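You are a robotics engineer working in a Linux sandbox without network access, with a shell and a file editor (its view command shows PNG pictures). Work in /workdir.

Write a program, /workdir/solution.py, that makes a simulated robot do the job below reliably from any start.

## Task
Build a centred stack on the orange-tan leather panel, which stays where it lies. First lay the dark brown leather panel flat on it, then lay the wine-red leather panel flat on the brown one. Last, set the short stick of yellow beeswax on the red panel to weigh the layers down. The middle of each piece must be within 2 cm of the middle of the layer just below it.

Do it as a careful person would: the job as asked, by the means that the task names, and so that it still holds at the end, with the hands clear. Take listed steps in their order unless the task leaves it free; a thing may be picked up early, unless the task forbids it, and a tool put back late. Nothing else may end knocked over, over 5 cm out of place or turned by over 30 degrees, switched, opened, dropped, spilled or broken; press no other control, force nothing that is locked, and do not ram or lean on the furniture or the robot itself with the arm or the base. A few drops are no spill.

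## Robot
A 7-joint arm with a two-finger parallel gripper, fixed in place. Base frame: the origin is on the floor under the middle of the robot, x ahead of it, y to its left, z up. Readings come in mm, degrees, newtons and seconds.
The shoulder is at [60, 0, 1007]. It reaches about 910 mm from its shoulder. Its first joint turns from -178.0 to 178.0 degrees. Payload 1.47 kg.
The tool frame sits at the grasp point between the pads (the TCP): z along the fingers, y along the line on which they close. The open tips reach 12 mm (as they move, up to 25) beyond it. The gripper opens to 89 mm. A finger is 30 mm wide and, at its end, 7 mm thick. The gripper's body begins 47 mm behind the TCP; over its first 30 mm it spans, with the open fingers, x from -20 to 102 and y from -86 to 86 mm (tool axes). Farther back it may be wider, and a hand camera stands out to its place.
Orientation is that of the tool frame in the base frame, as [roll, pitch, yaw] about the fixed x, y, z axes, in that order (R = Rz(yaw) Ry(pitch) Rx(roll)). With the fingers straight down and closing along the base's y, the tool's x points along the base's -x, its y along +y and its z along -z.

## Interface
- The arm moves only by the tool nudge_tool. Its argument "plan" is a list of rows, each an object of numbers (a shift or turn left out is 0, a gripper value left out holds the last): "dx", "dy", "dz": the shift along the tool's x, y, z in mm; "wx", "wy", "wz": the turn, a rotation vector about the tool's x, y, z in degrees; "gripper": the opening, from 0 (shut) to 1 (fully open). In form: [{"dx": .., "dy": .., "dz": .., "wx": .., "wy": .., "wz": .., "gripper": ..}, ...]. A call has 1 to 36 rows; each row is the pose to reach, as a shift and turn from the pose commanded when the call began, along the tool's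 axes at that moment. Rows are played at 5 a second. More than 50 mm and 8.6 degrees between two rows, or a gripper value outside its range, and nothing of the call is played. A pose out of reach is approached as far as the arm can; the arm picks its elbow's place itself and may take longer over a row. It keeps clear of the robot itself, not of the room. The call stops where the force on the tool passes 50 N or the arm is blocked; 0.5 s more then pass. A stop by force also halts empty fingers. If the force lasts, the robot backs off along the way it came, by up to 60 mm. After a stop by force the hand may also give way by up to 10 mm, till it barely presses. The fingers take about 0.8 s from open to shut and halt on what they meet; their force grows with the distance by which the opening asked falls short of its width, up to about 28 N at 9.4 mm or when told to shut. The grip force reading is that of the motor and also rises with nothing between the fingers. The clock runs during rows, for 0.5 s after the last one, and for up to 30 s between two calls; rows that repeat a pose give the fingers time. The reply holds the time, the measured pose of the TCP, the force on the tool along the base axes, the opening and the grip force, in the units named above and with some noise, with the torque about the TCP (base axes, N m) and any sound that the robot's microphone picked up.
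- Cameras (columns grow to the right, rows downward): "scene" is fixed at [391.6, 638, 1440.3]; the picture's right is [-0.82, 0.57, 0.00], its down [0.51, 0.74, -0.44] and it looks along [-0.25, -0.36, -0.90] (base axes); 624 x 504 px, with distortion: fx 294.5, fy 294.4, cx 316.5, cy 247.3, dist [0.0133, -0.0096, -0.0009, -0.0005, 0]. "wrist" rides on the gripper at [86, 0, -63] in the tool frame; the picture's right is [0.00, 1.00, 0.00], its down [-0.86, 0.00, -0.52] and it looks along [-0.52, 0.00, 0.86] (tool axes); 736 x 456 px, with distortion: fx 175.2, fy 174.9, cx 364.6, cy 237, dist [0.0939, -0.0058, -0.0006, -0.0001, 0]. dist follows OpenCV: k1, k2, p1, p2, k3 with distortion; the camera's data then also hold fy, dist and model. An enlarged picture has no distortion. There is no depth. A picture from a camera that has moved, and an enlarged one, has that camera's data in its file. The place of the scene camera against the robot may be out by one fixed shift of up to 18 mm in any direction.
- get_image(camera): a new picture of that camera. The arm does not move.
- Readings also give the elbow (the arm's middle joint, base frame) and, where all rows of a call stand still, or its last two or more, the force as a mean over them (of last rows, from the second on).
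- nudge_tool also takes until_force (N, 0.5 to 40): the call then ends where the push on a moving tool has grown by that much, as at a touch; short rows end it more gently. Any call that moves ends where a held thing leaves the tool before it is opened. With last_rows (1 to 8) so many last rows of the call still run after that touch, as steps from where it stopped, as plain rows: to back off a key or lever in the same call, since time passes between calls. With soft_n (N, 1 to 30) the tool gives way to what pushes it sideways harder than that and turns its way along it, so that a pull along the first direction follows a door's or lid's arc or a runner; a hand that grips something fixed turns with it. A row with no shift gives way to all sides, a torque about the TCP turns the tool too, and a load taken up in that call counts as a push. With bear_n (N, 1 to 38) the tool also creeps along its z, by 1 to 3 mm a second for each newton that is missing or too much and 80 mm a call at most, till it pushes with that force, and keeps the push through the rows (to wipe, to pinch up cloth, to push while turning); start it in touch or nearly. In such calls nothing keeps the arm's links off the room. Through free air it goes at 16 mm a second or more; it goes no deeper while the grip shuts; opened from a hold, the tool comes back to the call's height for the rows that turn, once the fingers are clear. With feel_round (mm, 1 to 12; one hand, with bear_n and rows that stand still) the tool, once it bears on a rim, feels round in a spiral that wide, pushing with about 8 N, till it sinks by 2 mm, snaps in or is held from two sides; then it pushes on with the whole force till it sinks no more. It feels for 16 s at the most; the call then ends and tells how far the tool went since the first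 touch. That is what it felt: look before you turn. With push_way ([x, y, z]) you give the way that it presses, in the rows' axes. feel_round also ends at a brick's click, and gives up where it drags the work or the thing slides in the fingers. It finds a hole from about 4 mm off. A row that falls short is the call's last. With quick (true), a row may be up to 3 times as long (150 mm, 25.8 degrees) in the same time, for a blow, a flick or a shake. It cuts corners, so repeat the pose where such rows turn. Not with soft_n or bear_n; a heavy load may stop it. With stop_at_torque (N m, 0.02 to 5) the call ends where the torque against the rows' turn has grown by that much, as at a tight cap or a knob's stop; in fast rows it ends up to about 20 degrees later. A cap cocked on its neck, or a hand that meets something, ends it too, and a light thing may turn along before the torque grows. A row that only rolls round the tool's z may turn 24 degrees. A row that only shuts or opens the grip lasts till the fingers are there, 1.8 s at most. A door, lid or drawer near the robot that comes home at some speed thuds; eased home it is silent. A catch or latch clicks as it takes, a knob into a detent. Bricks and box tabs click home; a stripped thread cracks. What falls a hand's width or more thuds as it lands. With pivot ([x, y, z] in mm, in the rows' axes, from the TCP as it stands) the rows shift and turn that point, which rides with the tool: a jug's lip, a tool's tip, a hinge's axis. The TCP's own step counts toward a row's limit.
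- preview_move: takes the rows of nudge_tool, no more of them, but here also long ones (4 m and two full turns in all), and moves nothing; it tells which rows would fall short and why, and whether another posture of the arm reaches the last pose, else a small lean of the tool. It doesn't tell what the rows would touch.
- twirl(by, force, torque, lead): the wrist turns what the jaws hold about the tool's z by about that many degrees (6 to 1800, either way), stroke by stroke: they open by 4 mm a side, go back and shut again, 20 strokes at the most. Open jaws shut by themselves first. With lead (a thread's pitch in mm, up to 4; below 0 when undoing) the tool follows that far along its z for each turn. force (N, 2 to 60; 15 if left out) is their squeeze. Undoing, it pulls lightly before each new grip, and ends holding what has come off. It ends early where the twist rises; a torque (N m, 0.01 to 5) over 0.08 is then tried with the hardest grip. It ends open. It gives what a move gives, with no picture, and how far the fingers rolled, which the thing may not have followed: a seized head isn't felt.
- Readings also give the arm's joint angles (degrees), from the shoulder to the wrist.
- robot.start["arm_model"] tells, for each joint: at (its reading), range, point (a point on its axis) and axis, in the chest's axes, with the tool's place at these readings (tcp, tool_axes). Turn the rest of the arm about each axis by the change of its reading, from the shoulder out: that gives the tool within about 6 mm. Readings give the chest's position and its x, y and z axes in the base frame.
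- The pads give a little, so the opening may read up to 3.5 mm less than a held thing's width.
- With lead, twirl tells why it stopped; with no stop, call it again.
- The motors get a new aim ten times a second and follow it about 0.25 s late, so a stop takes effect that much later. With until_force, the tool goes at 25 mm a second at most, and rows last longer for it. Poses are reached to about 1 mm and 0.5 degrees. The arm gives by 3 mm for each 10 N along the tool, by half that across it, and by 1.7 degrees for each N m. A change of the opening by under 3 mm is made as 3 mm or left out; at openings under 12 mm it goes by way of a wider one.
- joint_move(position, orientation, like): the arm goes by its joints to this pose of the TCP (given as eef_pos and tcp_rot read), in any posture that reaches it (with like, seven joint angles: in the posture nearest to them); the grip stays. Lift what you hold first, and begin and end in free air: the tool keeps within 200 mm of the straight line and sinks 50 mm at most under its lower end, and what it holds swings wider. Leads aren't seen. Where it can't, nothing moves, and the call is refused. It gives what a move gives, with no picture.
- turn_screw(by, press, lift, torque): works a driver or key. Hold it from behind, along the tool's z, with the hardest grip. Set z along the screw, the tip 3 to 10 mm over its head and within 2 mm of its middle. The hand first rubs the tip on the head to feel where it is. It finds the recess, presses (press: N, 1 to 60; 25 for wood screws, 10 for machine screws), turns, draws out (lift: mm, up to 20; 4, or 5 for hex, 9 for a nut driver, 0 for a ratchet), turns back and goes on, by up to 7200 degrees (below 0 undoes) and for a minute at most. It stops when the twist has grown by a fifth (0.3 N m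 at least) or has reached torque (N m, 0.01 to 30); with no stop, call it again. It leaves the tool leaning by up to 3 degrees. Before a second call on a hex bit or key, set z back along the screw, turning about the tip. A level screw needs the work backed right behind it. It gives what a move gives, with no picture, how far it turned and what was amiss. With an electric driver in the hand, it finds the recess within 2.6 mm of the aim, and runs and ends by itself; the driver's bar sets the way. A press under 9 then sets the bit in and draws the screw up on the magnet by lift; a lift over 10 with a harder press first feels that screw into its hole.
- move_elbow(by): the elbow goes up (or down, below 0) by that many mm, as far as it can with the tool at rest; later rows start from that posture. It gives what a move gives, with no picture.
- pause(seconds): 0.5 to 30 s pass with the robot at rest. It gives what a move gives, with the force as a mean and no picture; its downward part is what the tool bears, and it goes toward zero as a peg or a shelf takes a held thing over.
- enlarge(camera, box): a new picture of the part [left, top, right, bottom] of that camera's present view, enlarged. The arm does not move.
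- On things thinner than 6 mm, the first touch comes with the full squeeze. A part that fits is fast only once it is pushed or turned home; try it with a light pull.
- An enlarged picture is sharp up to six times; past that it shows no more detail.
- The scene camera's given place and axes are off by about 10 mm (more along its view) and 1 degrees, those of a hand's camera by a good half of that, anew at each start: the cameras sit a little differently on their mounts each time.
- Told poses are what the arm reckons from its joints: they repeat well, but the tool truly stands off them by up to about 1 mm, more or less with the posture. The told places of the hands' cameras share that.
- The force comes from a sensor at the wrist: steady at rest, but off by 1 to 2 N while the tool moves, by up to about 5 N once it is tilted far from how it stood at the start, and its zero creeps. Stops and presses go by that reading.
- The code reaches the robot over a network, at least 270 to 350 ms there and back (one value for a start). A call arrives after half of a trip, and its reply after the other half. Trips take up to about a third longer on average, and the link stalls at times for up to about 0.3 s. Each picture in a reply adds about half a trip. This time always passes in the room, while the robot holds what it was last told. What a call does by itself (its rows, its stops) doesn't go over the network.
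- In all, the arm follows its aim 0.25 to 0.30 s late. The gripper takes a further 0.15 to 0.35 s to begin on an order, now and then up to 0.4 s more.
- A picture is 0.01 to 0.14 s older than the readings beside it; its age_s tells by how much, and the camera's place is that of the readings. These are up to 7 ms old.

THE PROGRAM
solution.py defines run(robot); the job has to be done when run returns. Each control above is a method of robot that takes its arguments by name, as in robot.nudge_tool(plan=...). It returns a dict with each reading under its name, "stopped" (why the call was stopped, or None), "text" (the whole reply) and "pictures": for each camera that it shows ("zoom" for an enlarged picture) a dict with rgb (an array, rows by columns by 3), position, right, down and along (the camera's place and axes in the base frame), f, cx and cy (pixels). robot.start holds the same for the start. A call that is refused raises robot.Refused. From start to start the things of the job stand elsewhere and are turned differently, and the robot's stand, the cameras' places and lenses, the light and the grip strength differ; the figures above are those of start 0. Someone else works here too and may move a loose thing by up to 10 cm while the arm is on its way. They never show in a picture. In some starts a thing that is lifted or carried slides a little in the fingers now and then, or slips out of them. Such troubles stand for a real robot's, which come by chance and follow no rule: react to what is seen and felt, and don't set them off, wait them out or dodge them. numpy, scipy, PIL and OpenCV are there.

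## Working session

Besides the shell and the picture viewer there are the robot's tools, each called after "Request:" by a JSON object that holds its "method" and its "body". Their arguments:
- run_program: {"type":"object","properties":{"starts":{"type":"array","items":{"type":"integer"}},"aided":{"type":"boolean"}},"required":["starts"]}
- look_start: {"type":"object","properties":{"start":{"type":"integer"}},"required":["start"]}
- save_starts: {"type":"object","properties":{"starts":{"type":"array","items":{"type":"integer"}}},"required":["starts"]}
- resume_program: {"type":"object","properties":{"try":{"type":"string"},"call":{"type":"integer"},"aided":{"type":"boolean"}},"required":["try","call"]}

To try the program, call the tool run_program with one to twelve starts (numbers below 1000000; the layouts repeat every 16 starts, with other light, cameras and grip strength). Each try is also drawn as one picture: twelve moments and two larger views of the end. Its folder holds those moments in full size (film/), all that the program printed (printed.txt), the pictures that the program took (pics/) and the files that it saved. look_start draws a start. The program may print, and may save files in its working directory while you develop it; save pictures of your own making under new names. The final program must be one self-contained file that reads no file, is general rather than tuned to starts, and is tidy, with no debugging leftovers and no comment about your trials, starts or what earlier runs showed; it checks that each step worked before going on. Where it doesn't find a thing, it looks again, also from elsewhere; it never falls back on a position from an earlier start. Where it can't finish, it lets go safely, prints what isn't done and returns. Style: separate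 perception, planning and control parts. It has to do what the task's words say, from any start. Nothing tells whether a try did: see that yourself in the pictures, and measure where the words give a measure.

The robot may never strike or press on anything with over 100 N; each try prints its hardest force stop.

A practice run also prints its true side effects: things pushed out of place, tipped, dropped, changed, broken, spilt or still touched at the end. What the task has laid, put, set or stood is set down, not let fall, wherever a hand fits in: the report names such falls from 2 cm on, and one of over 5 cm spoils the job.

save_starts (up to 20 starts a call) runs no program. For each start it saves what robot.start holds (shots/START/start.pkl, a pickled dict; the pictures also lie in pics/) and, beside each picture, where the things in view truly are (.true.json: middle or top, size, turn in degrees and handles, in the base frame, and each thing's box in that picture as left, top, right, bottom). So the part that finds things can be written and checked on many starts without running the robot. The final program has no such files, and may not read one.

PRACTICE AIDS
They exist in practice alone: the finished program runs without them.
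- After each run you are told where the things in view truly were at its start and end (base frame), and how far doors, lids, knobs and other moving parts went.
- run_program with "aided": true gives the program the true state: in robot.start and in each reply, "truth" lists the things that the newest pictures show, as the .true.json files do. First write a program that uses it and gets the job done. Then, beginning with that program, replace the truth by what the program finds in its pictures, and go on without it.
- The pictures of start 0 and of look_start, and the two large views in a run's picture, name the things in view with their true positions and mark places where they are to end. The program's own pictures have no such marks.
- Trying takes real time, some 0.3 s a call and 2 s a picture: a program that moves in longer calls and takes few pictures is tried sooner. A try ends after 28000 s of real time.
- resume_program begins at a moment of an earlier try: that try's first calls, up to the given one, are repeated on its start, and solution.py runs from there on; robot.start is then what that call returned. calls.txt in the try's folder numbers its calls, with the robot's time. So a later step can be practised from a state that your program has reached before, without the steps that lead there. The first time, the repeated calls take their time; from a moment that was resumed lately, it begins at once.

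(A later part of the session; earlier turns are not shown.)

```bash
cd /workdir && wc -l src/*.py && cat src/0_head.py src/1_perception.py
```

```text
  138 src/0_head.py
  438 src/1_perception.py
  267 src/2_planning.py
  120 src/3_control.py
  424 src/4_job.py
 1387 total
"""Stack the brown and the red leather panel on the orange one and weigh them down with the wax.

Perception finds the pieces by colour and outline in the hand camera's pictures, calibrates that
camera on them and maps the clutter. Planning picks a grip, a lean of the hand and a low route that
are within reach and clear of the clutter. Control plays the moves and stops them by touch.
Lengths are in mm and angles in degrees, in the base frame unless said otherwise.
"""
import functools
import itertools
from dataclasses import dataclass, replace

import cv2
import numpy as np
from scipy.optimize import least_squares
from scipy.spatial.transform import Rotation

# ======================================================================================
# The things, the hand and their geometry
# ======================================================================================

UP = np.array([0.0, 0.0, 1.0])
USUAL_TABLE_HEIGHT = 760.0   # for the first looks only; the table is then felt for
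FULL_OPENING = 89.0


@dataclass(frozen=True)
class Kind:
    """A piece's size and its colour against the white cloth (hue in degrees, red at 0)."""
    name: str
    length: float
    width: float
    height: float
    hue: tuple
    saturation: float
    brightness: tuple

    @property
    def flat(self):
        return self.height < 6


ORANGE = Kind("orange panel", 130, 66, 3, (20.5, 34), 0.56, (0.12, 1.3))
BROWN = Kind("brown panel", 130, 66, 3, (7.5, 21), 0.38, (0.06, 0.62))
RED = Kind("red panel", 130, 66, 3, (-11, 7.5), 0.45, (0.08, 0.68))
WAX = Kind("beeswax", 60, 40, 20, (35, 68), 0.2, (0.3, 2.0))
LAYERS = (ORANGE, BROWN, RED, WAX)


def wrap(angle, period=360.0):
    return (angle + period / 2) % period - period / 2


def heading(yaw):
    return np.array([np.cos(np.radians(yaw)), np.sin(np.radians(yaw)), 0.0])


def gap(a, b):
    """Level distance between two points."""
    return float(np.hypot(a[0] - b[0], a[1] - b[1]))


@dataclass(frozen=True, eq=False)
class Piece:
    """A piece lying level: the middle of its underside and the direction of its length."""
    kind: Kind
    base: np.ndarray
    yaw: float

    def points(self, along, across, up=0.0):
        along, across, up = (np.asarray(v, float)[..., None] for v in (along, across, up))
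        return self.base + along * heading(self.yaw) + across * heading(self.yaw + 90) + up * UP

    def corners(self, margin=0.0):
        a, b = self.kind.length / 2 + margin, self.kind.width / 2 + margin
        return self.points(*np.array(list(itertools.product((-a, a), (-b, b), (0, self.kind.height)))).T)

    def grid(self, step, margin=0.0, up=0.0):
        a, b = self.kind.length / 2 + margin, self.kind.width / 2 + margin
        along, across = np.meshgrid(np.linspace(-a, a, int(2 * a / step) + 2),
                                    np.linspace(-b, b, int(2 * b / step) + 2))
        return self.points(along.ravel(), across.ravel(), up)

    def outside_by(self, points):
        """How far the points lie outside the outline, seen from above (below 0: inside)."""
        offset = points - self.base
        return np.maximum(np.abs(offset @ heading(self.yaw)) - self.kind.length / 2,
                          np.abs(offset @ heading(self.yaw + 90)) - self.kind.width / 2)

    def at_height(self, z):
        return replace(self, base=np.array([self.base[0], self.base[1], z]))

    @property
    def top(self):
        return self.base[2] + self.kind.height


def tip_reach(opening):
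    """How far the finger tips stand beyond the TCP; they swing forward as they close."""
    return np.sqrt(55.0 ** 2 - (opening / 2 - 8.5) ** 2) - 29.6


@dataclass(frozen=True, eq=False)
class Pose:
    """A pose of the TCP. The fingers point down, close on a level line and lean towards yaw."""
    position: np.ndarray
    yaw: float
    lean: float

    @property
    def axes(self):
        ahead, side = heading(self.yaw), heading(self.yaw - 90)
        c, s = np.cos(np.radians(self.lean)), np.sin(np.radians(self.lean))
        return np.column_stack([c * ahead + s * UP, side, s * ahead - c * UP])

    def tips(self, opening):
        """The point midway between the lowest spots of the two finger tips."""
        corner = -15.0 * np.clip((self.lean - 1) / 4, 0, 1)
        return self.position + self.axes @ [corner, 0.0, tip_reach(opening)]

    def shifted(self, shift):
        return replace(self, position=self.position + shift)

    @staticmethod
    def with_tips_at(point, yaw, lean, opening):
        return Pose(point - Pose(np.zeros(3), yaw, lean).tips(opening), yaw, lean)


def hand_parts(opening):
    """Corner points, in the tool frame, of convex parts that cover the fingers and the palm."""
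    inner, end = opening / 2, tip_reach(opening)
    finger = [(inner, end), (inner + 7, end), (inner + 14, end - 8), (inner + 14, end - 44), (inner, end - 44)]
    links = [(inner, end - 40), (inner + 18, end - 42), (inner + 46, end - 75), (12, -62)]
    parts = [[(x, side * y, z) for x in (-16, 16) for y, z in outline]
             for outline in (finger, links) for side in (-1, 1)]
    parts.append(list(itertools.product((-22, 22), (-52, 52), (-44, -80))))
    return [np.array(part, float) for part in parts]


# ======================================================================================
# Perception
# ======================================================================================

def ramp(values, at, width):
    return np.clip((values - at) / width + 0.5, 0, 1)


def cloth_colour(rgb):
    """The colour of the white table cloth: the brightest large, nearly grey area."""
    pixels = cv2.resize(rgb, None, fx=0.25, fy=0.25, interpolation=cv2.INTER_AREA).reshape(-1, 3)
    greyish = pixels[np.ptp(pixels, axis=1) < 0.3 * pixels.max(axis=1)]
    if len(greyish) < 50:
        greyish = pixels
    light = greyish.sum(axis=1)
    return np.maximum(np.median(greyish[light >= 0.8 * np.percentile(light, 96)], axis=0), 1.0)


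class View:
    """One white-balanced picture with its camera and, for the hand camera, the hand in it."""

    def __init__(self, picture, hand=None, opening=None, mount=np.zeros(6)):
        rgb = cv2.GaussianBlur(picture["rgb"].astype(np.float32), (0, 0), 0.7)
        hsv = cv2.cvtColor((rgb / cloth_colour(rgb)).astype(np.float32), cv2.COLOR_RGB2HSV)
        self.hue, self.saturation, self.brightness = wrap(hsv[..., 0]), hsv[..., 1], hsv[..., 2]
        self.lens = np.array([[picture["f"], 0, picture["cx"]],
                              [0, picture.get("fy", picture["f"]), picture["cy"]], [0, 0, 1.0]])
        self.distortion = np.array(picture.get("dist", np.zeros(5)), float)
        self.told_origin = np.array(picture["position"], float)
        self.told_axes = np.column_stack([picture[key] for key in ("right", "down", "along")])
        self.hand, self.opening = hand, opening
        self.set_mount(mount)

    def camera(self, mount):
        """The camera's origin and axes when it sits off its told place by mount (shift, turn)."""
        turn = Rotation.from_rotvec(mount[3:], degrees=True).as_matrix()
        return self.told_origin + self.told_axes @ mount[:3], self.told_axes @ turn

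    def set_mount(self, mount):
        self.origin, self.axes = self.camera(mount)
        parts = [] if self.hand is None else hand_parts(self.opening)
        hand = self.silhouette([self.hand.position + part @ self.hand.axes.T for part in parts])
        self.open_sight = 1 - cv2.dilate(hand, np.ones((9, 9), np.uint8))

    def project(self, points):
        local = ((points - self.origin) @ self.axes).astype(np.float32)
        depth = np.maximum(local[..., 2], 1e-3)
        x, y = np.clip(local[..., 0] / depth, -2.5, 2.5), np.clip(local[..., 1] / depth, -2.5, 2.5)
        k1, k2, p1, p2, _ = self.distortion.astype(np.float32)
        r2 = x * x + y * y
        bulge = 1 + np.minimum(r2, 5) * (k1 + k2 * np.minimum(r2, 5))
        u = self.lens[0, 2] + self.lens[0, 0] * (x * bulge + 2 * p1 * x * y + p2 * (r2 + 2 * x * x))
        v = self.lens[1, 2] + self.lens[1, 1] * (y * bulge + 2 * p2 * x * y + p1 * (r2 + 2 * y * y))
        return u.astype(np.float32), v.astype(np.float32)

    def sample(self, points, *images):
        """The images' values where the points (rows by columns by 3) show; 0 outside the picture."""
        u, v = self.project(points)
        return [cv2.remap(image.astype(np.float32), u, v, cv2.INTER_LINEAR) for image in images]

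    def silhouette(self, bodies):
        """Mask of the pixels that the convex bodies, each given by its corners, cover."""
        mask = np.zeros(self.hue.shape, np.uint8)
        for corners in bodies:
            corners = corners[(corners - self.origin) @ self.axes[:, 2] > 5]
            if len(corners) >= 3:
                outline = cv2.convexHull(np.column_stack(self.project(corners)))
                cv2.fillConvexPoly(mask, np.round(outline).astype(np.int32), 1)
        return mask

    def sight(self, in_front):
        """Mask of the pixels that neither the hand nor the given pieces cover."""
        return self.open_sight * (1 - self.silhouette([piece.corners(2.5) for piece in in_front]))

    def hue_match(self, kind):
        return ramp(self.hue, kind.hue[0], 3) * ramp(-self.hue, -kind.hue[1], 3)

    def evidence(self, kind):
        """For each pixel 1 if it has the kind's colour, -1 if not, and 0 if it can't be told."""
        match = (self.hue_match(kind) * ramp(self.saturation, kind.saturation, 0.1)
                 * ramp(self.brightness, kind.brightness[0], 0.05)
                 * ramp(-self.brightness, -kind.brightness[1], 0.1))
        against = ramp(self.brightness, 0.08, 0.04)
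        if not kind.flat:
            glare = ramp(self.brightness, 0.9, 0.1)
            shaded_side = (np.abs(self.hue - 35) < 12) & (self.saturation > 0.45)
            against = against * (1 - 0.9 * glare) * ~shaded_side
        return match - (1 - match) * against

    def unevenness(self):
        """For each pixel the contrast in its close neighbourhood."""
        light, window = cv2.GaussianBlur(self.brightness, (0, 0), 0.8), np.ones((5, 5), np.uint8)
        return 1 - cv2.erode(light, window) / (cv2.dilate(light, window) + 1e-3)

    def bare(self):
        """Mask of the pixels that show the cloth, which is light, grey and even."""
        grey = (self.saturation < 0.18) & (self.brightness > 0.45)
        core = (grey & (self.unevenness() < 0.16)).astype(np.uint8)
        core = cv2.morphologyEx(core, cv2.MORPH_OPEN, np.ones((5, 5), np.uint8))
        return grey & (cv2.dilate(core, np.ones((9, 9), np.uint8)) > 0)

    def wooden(self):
        """Mask of the pixels with the colour of the wooden tools, which are what stands tall."""
        wood = (self.hue > 14) & (self.hue < 42) & (self.saturation > 0.22) & (self.brightness > 0.1)
        return cv2.morphologyEx(wood.astype(np.uint8), cv2.MORPH_CLOSE, np.ones((5, 5), np.uint8))


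def level_grid(centre, radius, step, z):
    """Points of a level square grid; rows go with y and columns with x."""
    ticks = np.arange(-radius, radius + step / 2, step)
    x, y = np.meshgrid(centre[0] + ticks, centre[1] + ticks)
    return np.dstack([x, y, np.full_like(x, z)])


@dataclass(eq=False)
class Sighting:
    """A piece as fitted in one view."""
    piece: Piece
    view: View
    shown: float        # the share of its outline's area that shows its colour
    contradicted: float  # the share that is in sight but shows another colour
    edges: np.ndarray   # measured points on its edges
    sides: np.ndarray   # the side (0 to 3) of each of these

    @property
    def score(self):
        return self.shown - self.contradicted

    @property
    def pinned(self):
        """Whether edges of both directions were seen, so that the whole pose is measured."""
        return min(np.sum(self.sides % 2 == 0), np.sum(self.sides % 2 == 1)) >= 4

    @property
    def strong(self):
        return self.pinned and self.score > 0.55 and self.contradicted < 0.15


def edge_errors(piece, points, sides):
    """How far the points lie outside the sides that they belong to (side 0 faces along yaw)."""
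    normals = np.radians(piece.yaw + 90.0 * sides)
    offset = points - piece.base
    half = np.where(sides % 2 == 0, piece.kind.length, piece.kind.width) / 2
    return offset[:, 0] * np.cos(normals) + offset[:, 1] * np.sin(normals) - half


def best_outline(view, kind, evidence, near, z):
    """The pose near a point whose silhouette covers the most evidence for the kind."""
    step, size = (2.0, 40) if kind.flat else (1.0, 62)
    level = z + kind.height / 2
    grid = level_grid(near, (2 * size + 4) * step, step, level)
    flat_evidence, = view.sample(grid, evidence)
    best = (-np.inf, None)
    for yaw in range(0, 180, 4):
        corners = Piece(kind, np.array([near[0], near[1], z]), yaw).corners()
        if kind.flat:
            corners[:, 2] = level
        rays = corners - view.origin
        shadow = view.origin + rays * (level - view.origin[2]) / rays[:, 2:]
        outline = cv2.convexHull(((shadow[:, :2] - near[:2]) / step + size).astype(np.float32))
        stencil = np.zeros((2 * size + 1, 2 * size + 1), np.float32)
        cv2.fillConvexPoly(stencil, np.round(outline * 16).astype(np.int32), 1.0, shift=4)
        _, score, _, (column, row) = cv2.minMaxLoc(cv2.matchTemplate(flat_evidence, stencil, cv2.TM_CCORR))
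        if score > best[0]:
            x, y, _ = grid[row + size, column + size]
            best = (score, Piece(kind, np.array([x, y, z]), float(yaw)))
    return best[1]


def measure_edges(view, piece, tint, sight, depth):
    """Points where the piece's tint ends, sought up to depth to either side of its outline."""
    kind, points, sides = piece.kind, [], []
    across = np.arange(-depth - 2, depth + 2.01, 0.25)
    for side in range(4):
        normal, tangent = heading(piece.yaw + 90 * side), heading(piece.yaw + 90 * side + 90)
        out, span = (kind.length, kind.width) if side % 2 == 0 else (kind.width, kind.length)
        middle = piece.base + normal * out / 2
        if kind.flat or (view.origin - middle) @ normal < 0:
            middle = middle + UP * kind.height
        inset = 9 if kind.flat else 5
        stations = middle + np.arange(inset - span / 2, span / 2 - inset + 0.1, 2.0)[:, None] * tangent
        profiles, seen = view.sample(stations[:, None] + across[:, None] * normal, tint, sight)
        for station, profile, clear in zip(stations, profiles, seen.min(axis=1) > 0.99):
            inside = profile[:8].mean() if kind.flat else profile.max()
            above = np.flatnonzero(profile > inside / 2)
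            if clear and inside > 0.03 and above[-1] < len(across) - 5:
                last = above[-1]
                share = (profile[last] - inside / 2) / (profile[last] - profile[last + 1])
                points.append(station + (across[last] + 0.25 * share) * normal)
                sides.append(side)
    return np.array(points).reshape(-1, 3), np.array(sides, int)


def fit_edges(piece, points, sides):
    """The piece shifted and turned onto the edge points; blur may move all edges alike."""
    def posed(x):
        return replace(piece, base=piece.base + [x[0], x[1], 0], yaw=piece.yaw + x[2])

    def errors(x):
        return np.concatenate([edge_errors(posed(x), points, sides) - x[3], x * [0.05, 0.05, 0.05, 0.5]])

    return posed(least_squares(errors, np.zeros(4), loss="soft_l1", f_scale=0.5).x)


def shares(view, piece, evidence):
    """The shares of the piece's top that speak for it and against it."""
    inside, = view.sample(piece.grid(2.0, -2.0, piece.kind.height)[None], evidence)
    return float(np.mean(inside > 0.2)), float(np.mean(inside < -0.2))


def find(view, kind, z, around, radius, in_front=(), expected=None):
    """The best sighting of a kind lying at height z within radius of a point, or None.

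    Where the view leaves the pose open, the expected one is preferred.
    """
    sight = view.sight(in_front)
    evidence = view.evidence(kind) * sight
    tint = view.hue_match(kind) * np.minimum(view.saturation * view.brightness, 1.0 if kind.flat else 0.4)

    def fitted(piece):
        for depth in (6.0, 3.0):
            points, sides = measure_edges(view, piece, tint, sight, depth)
            piece = fit_edges(piece, points, sides)
        return Sighting(piece, view, *shares(view, piece, evidence), points, sides)

    grid = level_grid(around, radius, 3.0, z + kind.height)
    coloured = cv2.morphologyEx((view.sample(grid, evidence)[0] > 0.2).astype(np.uint8), cv2.MORPH_OPEN,
                                np.ones((2, 2), np.uint8))
    _, _, stats, middles = cv2.connectedComponentsWithStats(coloured)
    areas = stats[1:, cv2.CC_STAT_AREA] * 9.0 / (kind.length * kind.width)
    ranked = []
    for patch in [i for i in np.argsort(-areas) if 0.04 < areas[i] < 3.5][:4]:
        column, row = np.round(middles[patch + 1]).astype(int)
        ranked.append((1.0, fitted(best_outline(view, kind, evidence, grid[row, column], z))))
    if expected is not None:
        ranked.append((1.1, fitted(expected)))
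    ranked = [(favour * s.score, s) for favour, s in ranked
              if s.shown > 0.04 and s.contradicted < 0.3 * s.shown and spill(view, s.piece, evidence) < 0.3]
    return max(ranked, key=lambda entry: entry[0])[1] if ranked else None


def is_missing(view, piece, in_front=()):
    """Whether the view shows that the piece is not where it is thought to be."""
    shown, contradicted = shares(view, piece, view.evidence(piece.kind) * view.sight(in_front))
    in_sight, _ = shares(view, piece, view.sight(in_front))
    if piece.kind.flat:
        return contradicted > 0.06 + 0.5 * shown
    return in_sight > 0.5 and shown < 0.03


def spill(view, piece, evidence):
    """The share of a band round the piece's silhouette that has its colour too."""
    band = view.silhouette([piece.corners(14)]) > view.silhouette([piece.corners(5)])
    return float(np.mean(evidence[band] > 0.2)) if band.any() else 1.0


def calibrate(sightings):
    """How the hand camera sits off its told place, from panels that several views show."""
    groups = []
    for sighting in sightings:
        same = [g for g in groups if g[0].piece.kind == sighting.piece.kind
                and gap(g[0].piece.base, sighting.piece.base) < 22]
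        if same:
            same[0].append(sighting)
        else:
            groups.append([sighting])

    def errors(x):
        found = [x[:7] / [12, 12, 12, 1.2, 1.2, 1.2, 2]]
        for group, (dx, dy, turn) in zip(groups, x[7:].reshape(-1, 3)):
            first = group[0].piece
            for s in group:
                origin, axes = s.view.camera(x[:6])
                rays = (s.edges - s.view.origin) @ s.view.axes @ axes.T
                points = origin + rays * (s.piece.top - origin[2]) / rays[:, 2:]
                yaw = s.piece.yaw + wrap(first.yaw + turn - s.piece.yaw, 180)
                posed = Piece(first.kind, first.base + [dx, dy, 0], yaw)
                found.append(edge_errors(posed, points, s.sides) - x[6])
        return np.concatenate(found)

    x = np.zeros(7 + 3 * len(groups))
    for loss in ("soft_l1", "cauchy"):
        x = least_squares(errors, x, loss=loss, f_scale=0.7, x_scale="jac").x
    return x[:6], float(np.median(np.abs(errors(x))))


def most_seen(sightings):
    """Of sightings of one kind from several views, the best one at the place with the most support."""
    def support(sighting):
        return sum(s.score for s in sightings if gap(s.piece.base, sighting.piece.base) < 25), sighting.score

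    return max(sightings, key=support, default=None)


class Clutter:
    """Heights over the table of all that is not a piece, carved from views from several sides."""
    RADIUS, STEP = 440.0, 2.0
    LOW = 8.0   # the height given to whatever is neither bare cloth nor a tall tool

    def __init__(self, views, pieces, centre, table):
        self.corner = centre[:2] - self.RADIUS
        grid = level_grid(centre, self.RADIUS, self.STEP, table)
        covers = [view.silhouette([piece.corners(3.0) for piece in pieces]) for view in views]
        seen_in, bare_in, uneven_in = np.sum([
            view.sample(grid, *(view.open_sight * image for image in (1, view.bare() | cover, view.unevenness())))
            for view, cover in zip(views, covers)], axis=0)
        self.unevenness = cv2.blur((uneven_in + 0.01) / (seen_in + 0.01), (15, 15))
        bare = (bare_in > np.maximum(0.3 * seen_in, 0.5)).astype(np.uint8)
        bare = cv2.morphologyEx(bare, cv2.MORPH_CLOSE, np.ones((3, 3), np.uint8)) > 0
        top = self.table_top(bare)
        self.from_edge = cv2.distanceTransform(top.astype(np.uint8), cv2.DIST_L2, 5) * self.STEP
        woods = [view.wooden() * (1 - cover) for view, cover in zip(views, covers)]
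        tall = self.carve(views, woods, grid, top & ~bare)
        self.heights = np.maximum(tall, np.where(bare, 0, self.LOW)).astype(np.float32)
        self.grown = {}
        self.tools = []
        count, labels = cv2.connectedComponents((tall > 0).astype(np.uint8))
        for cells in (labels == label for label in range(1, count)):
            rim = cv2.convexHull(grid[cells][:, :2].astype(np.float32))[:, 0]
            self.tools.append(np.array([[x, y, table + z] for x, y in rim for z in (0, tall[cells].max())]))

    @staticmethod
    def table_top(bare):
        """Mask of the table: the convex outline of the largest bare area."""
        solid = cv2.morphologyEx(bare.astype(np.uint8), cv2.MORPH_OPEN, np.ones((5, 5), np.uint8))
        patches, _ = cv2.findContours(solid, cv2.RETR_EXTERNAL, cv2.CHAIN_APPROX_SIMPLE)
        top = np.zeros(bare.shape, np.uint8)
        if patches:
            cv2.fillConvexPoly(top, cv2.convexHull(max(patches, key=cv2.contourArea)), 1)
        return top > 0

    @staticmethod
    def carve(views, woods, grid, footing):
        """Heights of the columns that rise from the footing and look wooden in the views."""
        tall = np.zeros(footing.shape, np.float32)
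        kernel = np.ones((3, 3), np.uint8)
        standing = footing.astype(np.uint8)
        for height in np.arange(20.0, 110.0, 5.0):
            votes, vetoes = np.zeros_like(tall), np.zeros_like(tall)
            for view, wood in zip(views, woods):
                is_wood, seen = view.sample(grid + UP * height, wood, view.open_sight)
                votes += (seen > 0.5) & (is_wood > 0.3)
                vetoes += (seen > 0.5) & (is_wood <= 0.3)
            solid = ((votes >= 2) & (vetoes <= votes / 5)).astype(np.uint8) & cv2.dilate(standing, kernel)
            solid = cv2.morphologyEx(solid, cv2.MORPH_OPEN, kernel)
            tall[solid > 0] = height + 4
            standing = standing | solid if height < 30 else solid
            if not standing.any():
                break
        return tall

    def cells(self, points):
        cells = np.round((points[..., :2] - self.corner) / self.STEP).astype(int)
        cells = np.clip(cells, 0, len(self.heights) - 1)
        return cells[..., 1], cells[..., 0]

    def well_on_table(self, points):
        return self.from_edge[self.cells(points)] > 30

    def height(self, points, margin=0.0):
        """The greatest height over the table within margin of each point."""
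        if margin not in self.grown:
            size = 2 * int(round(margin / self.STEP)) + 1
            self.grown[margin] = cv2.dilate(self.heights, cv2.getStructuringElement(cv2.MORPH_ELLIPSE, (size, size)))
        return self.grown[margin][self.cells(points)]

    def is_outdated(self, view, pieces, around):
        """Whether the view shows a wooden tool, near the given point, where the map has bare cloth."""
        known = view.silhouette(self.tools + [piece.corners(6.0) for piece in pieces])
        fresh = view.wooden() * (view.brightness > 0.4) * view.open_sight
        fresh = fresh * (1 - cv2.dilate(known, np.ones((15, 15), np.uint8)))
        grid = level_grid(around, 200.0, self.STEP, around[2])
        found = ((view.sample(grid, fresh)[0] > 0.5) & self.well_on_table(grid)
                 & (self.height(grid) == 0)).astype(np.uint8)
        return bool(cv2.erode(found, np.ones((8, 8), np.uint8)).any())


class Scene:
    """What is known of the table: its height, the clutter and the pieces."""

    def __init__(self):
        self.table = USUAL_TABLE_HEIGHT
        self.mount = np.zeros(6)
        self.clutter = None
        self.pieces = {}   # by kind, in the order in which they were laid: later ones lie on top

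    def others(self, kind):
        return [piece for piece in self.pieces.values() if piece.kind != kind]

    def laid_after(self, kind):
        order = list(self.pieces)
        return [self.pieces[later] for later in order[order.index(kind) + 1:]]

    def lying_on(self, kind):
        """The pieces that lie, wholly or partly, on the given one."""
        below = self.pieces[kind]
        return [piece for piece in self.laid_after(kind) if np.any(below.outside_by(piece.grid(4.0)) < -3)]

    def settled(self, piece):
        """The piece at the height of what lies under its middle."""
        later = self.laid_after(piece.kind) if piece.kind in self.pieces else []
        under = [other.top for other in self.others(piece.kind)
                 if other not in later and other.kind.flat and other.outside_by(piece.base) < 0]
        return piece.at_height(max(under, default=self.table))

    def note(self, piece):
        self.pieces[piece.kind] = self.settled(piece)

    def lay(self, piece):
        self.pieces.pop(piece.kind, None)
        self.note(piece)

    def in_front_of(self, kind, held=None):
        covers = [piece for piece in self.others(kind) if not piece.kind.flat] + self.lying_on(kind)
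        return covers + ([] if held is None else [held])

    def track(self, view, kind, held=None, radius=200.0):
        """A sighting of a known piece at or near its last place, or None."""
        last = self.pieces[kind]
        return find(view, kind, last.base[2], last.base, radius, self.in_front_of(kind, held), last)

    def has_moved(self, view, kind, held=None, by=6.0):
        """Whether a view that may show only a part of the piece speaks against its last place."""
        last, sighting = self.pieces[kind], self.track(view, kind, held)
        if sighting is None:
            return is_missing(view, last, self.in_front_of(kind, held))
        return gap(sighting.piece.base, last.base) > by or abs(wrap(sighting.piece.yaw - last.yaw, 180)) > by

    def height(self, points, margin, without, low_clutter=True):
        """The greatest height within margin of each point, leaving out the kinds given."""
        clutter = self.clutter.height(points, margin)
        height = self.table + (clutter if low_clutter else clutter * (clutter > Clutter.LOW))
        for piece in self.pieces.values():
            if piece.kind not in without:
                height = np.where(piece.outside_by(points) < margin, np.maximum(height, piece.top), height)
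        return height
```

```bash
cd /workdir && cat src/2_planning.py src/3_control.py
```

```text
# ======================================================================================
# Planning
# ======================================================================================

SAFE_HEIGHT = 125.0       # of the finger tips over the table, for free travel
FEELING_OPENING = 20.0    # of the fingers when they feel for the table or slide a piece
LEANS = (0, 8, 12, 16, 20, 24, 28, 32, 36, 40)   # a pad that is only just aslant pinches a thin edge badly


class Reach:
    """Where the arm can take the hand, judged by the distance from its shoulder to its wrist."""

    def __init__(self, start):
        model = start["arm_model"]
        shoulder, elbow, wrist = (np.array(model["point"][joint], float) for joint in (1, 3, 4))
        self.shoulder = np.array(start["chest position"], float) + shoulder
        self.limit = np.linalg.norm(elbow - shoulder) + np.linalg.norm(wrist - elbow) - 5
        hand = np.array(model["tcp"], float) - wrist
        self.hand_length = abs(hand @ model["axis"][6])
        self.wrist_offset = np.sqrt(hand @ hand - self.hand_length ** 2)

    def azimuth(self, point):
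        return np.degrees(np.arctan2(point[1] - self.shoulder[1], point[0] - self.shoulder[0]))

    def twist(self, pose):
        """How far the hand is turned from having its camera on the far side of the arm."""
        return wrap(pose.yaw - self.azimuth(pose.position))

    def stretch(self, pose):
        along = pose.axes[:, 2]
        root = pose.position - self.hand_length * along - self.shoulder
        return np.hypot(np.linalg.norm(root - (root @ along) * along) - self.wrist_offset, root @ along)

    def strain(self, pose):
        """A cost for postures near the arm's limits; infinite beyond them."""
        stretch, twist = self.stretch(pose), abs(self.twist(pose))
        if not 220 < stretch < self.limit or twist > 130:
            return np.inf
        return (twist / 110) ** 4 + max(0.0, stretch - self.limit + 15) / 12 + max(0.0, 300 - stretch) / 30

    def brought_in(self, pose, spare=0.0):
        """The pose, shifted towards the shoulder as far as the arm needs."""
        inward = -heading(self.azimuth(pose.position))
        for _ in range(300):
            if self.stretch(pose) <= self.limit - spare:
                break
            pose = pose.shifted(inward)
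        return pose

    def viewpoint(self, tips, twist, lean):
        """A comfortable pose with the finger tips as near to the given point as may be."""
        azimuth = self.azimuth(tips)
        pose = self.brought_in(Pose.with_tips_at(tips, azimuth + twist, lean, FULL_OPENING), 20)
        while self.stretch(pose) < 330:
            pose = pose.shifted(5 * heading(azimuth))
        return pose

    def views_round(self, centre):
        """Poses from which the hand camera sees a point of the table from six sides."""
        azimuth = self.azimuth(centre)
        return [self.viewpoint(centre + offset * heading(azimuth + twist) + UP * 180, twist, lean)
                for twist, offset, lean in ((0, 40, 5), (70, 40, 5), (70, -200, 28),
                                            (0, -200, 28), (-70, -200, 28), (-70, 40, 5))]

    def line(self, start, end, step=40.0, start_twist=None):
        """Poses along the straight way, turning the way round that the last joint allows."""
        twist = self.twist(start) if start_twist is None else start_twist
        turn = self.twist(end) - twist + wrap(self.azimuth(end.position) - self.azimuth(start.position))
        shift, tilt = end.position - start.position, end.lean - start.lean
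        count = int(max(1, np.ceil(np.linalg.norm(shift) / step), np.ceil(np.hypot(turn, tilt) / 7)))
        return [Pose(start.position + shift * share, start.yaw + turn * share, start.lean + tilt * share)
                for share in np.arange(1, count + 1) / count]


@dataclass(frozen=True)
class Grip:
    """How a piece is taken. The hand keeps its lean till it lets go, so the piece stays level."""
    turn: float      # the hand's yaw less the piece's
    span: float      # the piece's size between the pads
    ahead: float     # of the finger tips from the piece's middle, along the hand's yaw
    aside: float     # the same to the hand's left, for a tight gap on one side
    rise: float      # of the finger tips over the piece's underside
    opening: float
    lean: float

    def pose(self, piece, opening):
        yaw = piece.yaw + self.turn
        tips = piece.base + self.ahead * heading(yaw) + self.aside * heading(yaw + 90) + self.rise * UP
        return Pose.with_tips_at(tips, yaw, self.lean, opening)

    def piece_at(self, pose, kind):
        """Where the piece is while the hand holds it at the pose."""
        return Piece(kind, pose.tips(self.span) - self.ahead * heading(pose.yaw) - self.rise * UP,
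                     pose.yaw - self.turn)


@functools.lru_cache(maxsize=None)
def hand_points(opening):
    """Points, in the tool frame, on those faces of the hand that can meet things from above."""
    inner, end = opening / 2, tip_reach(opening)
    profile = ((inner, end, 15), (inner + 4.5, end, 15), (inner + 9, end, 15), (inner + 14, end - 8, 9),
               (inner + 18, end - 44, 15), (inner + 33, end - 60, 8), (inner + 44, end - 75, 8))
    points = [(x, side * y, z) for y, z, half in profile for side in (-1, 1) for x in np.linspace(-half, half, 7)]
    points += itertools.product((-20, 0, 20), (-50, -25, 0, 25, 50), (-47,))
    points += itertools.product((70, 86, 102), (-16, 0, 16), (-47,))
    return np.array(points, float)


def hand_at(pose, opening):
    return pose.position + hand_points(opening) @ pose.axes.T


def crowding(scene, points, kind, weights=((0, 8.0), (2, 3.0), (4, 1.0), (8, 0.4))):
    """A cost for points that lie in or near anything but the given piece."""
    cost = 0.0
    for margin, weight in weights:
        hits = scene.height(points, margin, (kind,)) > points[:, 2] + 0.5
        cost += weight * (hits.any() + 2 * hits.mean())
    return cost


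def collides(scene, points, kind):
    """Whether any of the points lies in another piece or in a tall tool."""
    return bool(np.any(scene.height(points, 0, (kind,), low_clutter=False) > points[:, 2] + 0.5))


def grips_for(kind, ahead, lean):
    """The ways to take a piece at a given spot and lean, each with a cost for its tightness."""
    if kind.flat:
        for turn, (play, aside) in itertools.product(
                (0, 180), ((5, 0), (4, 0), (3, 0), (4.5, 1.5), (4.5, -1.5))):
            yield 0.35 * (5 - play + abs(aside)) ** 2, Grip(turn, kind.width, ahead, aside, 0.0,
                                                            kind.width + 2 * play, lean)
    else:
        for turn, play, rise in itertools.product((0, 90, 180, 270), (11, 8, 5), (4.0, 11.0)):
            span = kind.length if turn % 180 else kind.width
            yield ((11 - play) / 4 + (turn % 180) / 90 + (rise - 4) / 3,
                   Grip(turn, span, ahead, 0.0, rise, span + 2 * play, lean))


def best_setting(scene, reach, grip, start, goal):
    """The cheapest way to set a piece, held at start, with its middle at the goal: cost and piece."""
    best = (np.inf, None)
    held = replace(grip, aside=0.0)
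    for turn in sorted(range(-180, 180, 10), key=lambda t: abs(wrap(t, 180))):
        skew = abs(wrap(turn, 180))
        cost = (4 * (skew > 0) + skew / 8) if goal.kind.flat else skew / 90
        piece = replace(goal, yaw=goal.yaw + turn)
        pose = held.pose(piece, grip.span)
        if cost < best[0]:
            cost += reach.strain(pose) + abs(reach.twist(pose) - reach.twist(start)) / 150
        if cost < best[0]:
            points = np.vstack([hand_at(pose, grip.span + 8), piece.grid(8.0, -2.0)])
            cost += crowding(scene, points, goal.kind, ((0, 20.0), (4, 1.0)))
        if cost < best[0]:
            best = (cost, piece)
    return best


def best_grip(scene, reach, piece, goal, failed=()):
    """The cheapest grip that both takes the piece and sets it at the goal, or None."""
    kind, best = piece.kind, (np.inf, None)
    spots = range(-40, 41, 10) if kind.flat else (0,)
    for base_cost, ahead, lean in sorted(((abs(a) / 25) ** 2 + abs(a) / 40 + lean / 7, a, lean)
                                         for a in spots for lean in LEANS):
        settings = {}
        for cost, grip in grips_for(kind, ahead, lean):
            pose = grip.pose(piece, grip.opening)
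            cost += base_cost + reach.strain(pose)
            cost += 5 * sum(gap(pose.tips(grip.opening), tips) < 25 and abs(wrap(pose.yaw - yaw, 180)) < 20
                            for tips, yaw in failed)
            if cost < best[0]:
                points = hand_at(pose, grip.opening)
                cost += np.inf if collides(scene, points, kind) else crowding(scene, points, kind)
            if cost < best[0]:
                if grip.turn not in settings:
                    settings[grip.turn] = best_setting(scene, reach, grip, pose, goal)[0]
                cost += settings[grip.turn]
            if cost < best[0]:
                best = (cost, grip)
    return best[1]


def carry_route(scene, reach, grip, kind, start, end, lowest):
    """Poses that lift the piece at start and carry it, low and over bare cloth, to above end."""
    def level(pose):
        return pose.shifted(UP * (scene.table + grip.rise - pose.tips(grip.span)[2]))

    start, end = level(start), level(end)
    shift = end.position - start.position
    sideways = heading(np.degrees(np.arctan2(shift[1], shift[0])) + 90)
    straight = reach.line(start, end, 10.0)
    best = (np.inf, None)
    for detour in (0, 50, -50, 100, -100, 160, -160):
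        via = straight[(len(straight) - 1) // 2].shifted(detour * sideways)
        legs = reach.line(start, via, 25.0) + reach.line(via, end, 25.0) if detour else reach.line(start, end, 25.0)
        poses = [reach.brought_in(pose) for pose in [start] + legs]
        pieces = [grip.piece_at(pose, kind) for pose in poses]
        points = np.vstack([hand_at(pose, grip.span) for pose in poses] + [piece.grid(12.0) for piece in pieces])
        height = max(lowest, np.max(scene.height(points, 14, (kind,)) - points[:, 2]) + 14)
        middles = np.array([piece.base for piece in pieces])
        under = scene.height(middles, 40, (kind,)) - scene.table
        toll = 1 + np.minimum(under, 30) / 4 + 30 * ~scene.clutter.well_on_table(middles)
        cost = height + np.linalg.norm(np.diff(middles, axis=0), axis=1) @ toll[1:] / 25
        if cost < best[0]:
            best = (cost, [reach.brought_in(pose.shifted(UP * height)) for pose in poses])
    return best[1]


def sighting_stops(scene, reach, grip, kind, setting):
    """Poses near the setting from which the layer below shows past the held piece, the safest first."""
    def risk(stop):
        piece = grip.piece_at(stop, kind)
        under = np.mean(scene.height(piece.grid(12.0), 10, (kind,)) - scene.table)
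        return (under + 50 * ~scene.clutter.well_on_table(piece.base) + gap(stop.position, setting.position) / 50
                + max(0.0, reach.stretch(stop) - reach.limit))

    return sorted((setting.shifted(ahead * heading(setting.yaw) + aside * heading(setting.yaw + 90))
                   for ahead, aside in ((0, 95), (0, -95), (-50, 95), (-50, -95), (-140, 0))), key=risk)


def free_place(scene, reach, piece, sliding=False):
    """The piece at the nearest bare spot that leaves room for the fingers, or None.

    With sliding, the straight way there has to be free as well.
    """
    def covered(points, margin):
        return np.mean(scene.height(points, margin, (piece.kind,)) > scene.table + 1)

    piece = piece.at_height(scene.table)
    along, across = np.meshgrid(np.linspace(-15, 15, 5), np.linspace(-1, 1, 15) * (piece.kind.width / 2 + 14))
    outline, fingers = piece.grid(6.0), piece.points(along.ravel(), across.ravel())
    at_first = covered(outline, 0)
    for distance, direction in itertools.product(range(15, 300, 15), range(0, 360, 15)):
        shift = distance * heading(direction)
        if (350 < gap(piece.base + shift, reach.shoulder) < 720
                and covered(outline + shift, 2) == 0 and covered(fingers + shift, 10) == 0):
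            way = np.arange(5, distance, 5)[:, None] * heading(direction)
            if not sliding or all(covered(outline + step, 0) <= at_first for step in way):
                return replace(piece, base=piece.base + shift)
    return None


def sliding_pose(scene, reach, piece):
    """A pose with the nearly shut fingers on the middle of the piece's top, or None."""
    top = piece.at_height(piece.top).base
    for lean, twist in itertools.product(range(0, 46, 5), (0, 45, -45, 90, -90)):
        pose = Pose.with_tips_at(top, reach.azimuth(top) + twist, lean, FEELING_OPENING)
        if reach.strain(pose) < 0.6 and not collides(scene, hand_at(pose, FEELING_OPENING) - UP * 2, piece.kind):
            return pose
    return None


def touch_pose(scene, reach, centre):
    """A pose with the nearly shut fingers on the plainest bare cloth near the centre."""
    points = level_grid(centre, 240.0, 8.0, scene.table).reshape(-1, 3)
    cost = np.linalg.norm(points - centre, axis=1) / 100 + 100 * scene.clutter.unevenness[scene.clutter.cells(points)]
    cost += sum(3 * (scene.height(points, margin, ()) > scene.table) for margin in (14, 20, 26, 32))
    for point in points[np.argsort(cost)]:
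        pose = Pose.with_tips_at(point, reach.azimuth(point), 0, FEELING_OPENING)
        if reach.strain(pose.shifted(UP * SAFE_HEIGHT)) + reach.strain(pose) < 0.5:
            hand = hand_at(pose, FEELING_OPENING)
            if np.all(scene.height(hand, 10, ()) < hand[:, 2] + 0.5):
                return pose
    return None


# ======================================================================================
# Control
# ======================================================================================

class Stuck(Exception):
    """The job can't go on."""


class Arm:
    """Moves of the hand in the base frame, on top of the robot's calls."""
    ROWS_PER_CALL = 22

    def __init__(self, robot):
        self.robot = robot
        self.reach = Reach(robot.start)
        self.read(robot.start)

    def read(self, reply):
        self.axes = Rotation.from_euler("xyz", reply["tcp_rot"], degrees=True).as_matrix()
        x_axis = self.axes[:, 0]
        self.pose = Pose(np.array(reply["eef_pos"], float), np.degrees(np.arctan2(x_axis[1], x_axis[0])),
                         np.degrees(np.arcsin(x_axis[2])))
        self.opening = reply["width"]
        self.joints = reply["joint angles"]
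        self.stopped = reply["stopped"]

    @property
    def tips(self):
        return self.pose.tips(self.opening)

    def holds(self, span):
        return -6 < self.opening - span < 4

    def look(self, mount):
        return View(self.robot.get_image(camera="wrist")["pictures"]["wrist"], self.pose, self.opening, mount)

    def overlook(self):
        return View(self.robot.get_image(camera="scene")["pictures"]["scene"])

    def row(self, pose, opening=None):
        shift = self.axes.T @ (pose.position - self.pose.position)
        turn = Rotation.from_matrix(self.axes.T @ pose.axes).as_rotvec(degrees=True)
        row = dict(zip(("dx", "dy", "dz", "wx", "wy", "wz"), map(float, (*shift, *turn))))
        if opening is not None:
            row["gripper"] = float(np.clip(opening / FULL_OPENING, 0, 1))
        return row

    def line_to(self, pose, step=40.0):
        last_joint = self.joints[6]
        twist = wrap(self.reach.twist(self.pose) + last_joint) - last_joint
        return self.reach.line(self.pose, pose, step, twist)

    def follow(self, poses, opening=None, **options):
        """Plays the poses; tells whether the hand got to the last one without a stop."""
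        for first in range(0, len(poses), self.ROWS_PER_CALL):
            part = poses[first:first + self.ROWS_PER_CALL]
            self.read(self.robot.nudge_tool(plan=[self.row(pose, opening) for pose in part], **options))
            if self.stopped or not self.is_at(part[-1]):
                return False
        return True

    def is_at(self, pose):
        return np.linalg.norm(pose.position - self.pose.position) < 4.5 and abs(wrap(pose.yaw - self.pose.yaw)) < 3

    def can_follow(self, poses):
        picked = np.unique(np.linspace(0, len(poses) - 1, 30).round().astype(int))
        return not self.robot.preview_move(plan=[self.row(poses[i]) for i in picked]).get("would fall short")

    def move(self, pose, opening=None, step=40.0, **options):
        return self.follow(self.line_to(pose, step), opening, **options)

    def rise_to(self, z, opening=None):
        """Takes the finger tips up to a height, if they are lower."""
        missing = z - self.tips[2]
        if missing > 2:
            first = self.pose.shifted(UP * min(missing, 40.0))
            last = self.reach.brought_in(self.pose.shifted(UP * missing))
            self.follow(self.line_to(self.reach.brought_in(first), 20.0)
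                        + self.reach.line(self.reach.brought_in(first), last), opening)

    def swing(self, pose):
        """Goes to a pose high in free air by the joints, ending with the elbow up."""
        like = [self.reach.azimuth(pose.position), 20, 0, 100, 0, 60, -self.reach.twist(pose)]
        angles = Rotation.from_matrix(pose.axes).as_euler("xyz", degrees=True)
        try:
            self.read(self.robot.joint_move(position=pose.position.tolist(), orientation=angles.tolist(),
                                            like=[float(angle) for angle in like]))
        except self.robot.Refused:
            return self.move(pose)
        return self.is_at(pose)

    def set_opening(self, opening):
        self.follow([self.pose] * 2, opening)

    def lower_gently(self, pose, opening=None):
        """Goes down to a pose, ready to stop at a touch; tells whether it got there."""
        return any(self.move(pose, opening, step=5.0, until_force=4) for _ in range(2))

    def touch_down(self, pose):
        """Goes down towards a pose until something bears the hand; tells whether anything does."""
        for _ in range(4):
            before = self.pose.position[2]
            if self.move(pose, step=2.0, until_force=2.5) or not self.stopped:
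                return False
            if before - self.pose.position[2] < 1.0:
                break
        return True

    def pinch(self, span):
        """Shuts the fingers on a piece, drawing the hand back as their tips swing forward."""
        start, rows = self.pose, []
        steps = np.arange(self.opening - 4.0, span + 2.0, -4.0)
        for width, asked in [(width, width) for width in steps] + [(span, span - 11.0)]:
            back = max(0.0, tip_reach(width) - tip_reach(self.opening) - 0.4)
            pose = start.shifted(-back * start.axes[:, 2])
            rows += [self.row(pose, asked), self.row(pose, asked)]
        self.read(self.robot.nudge_tool(plan=rows + rows[-1:]))
        return self.holds(span)
```

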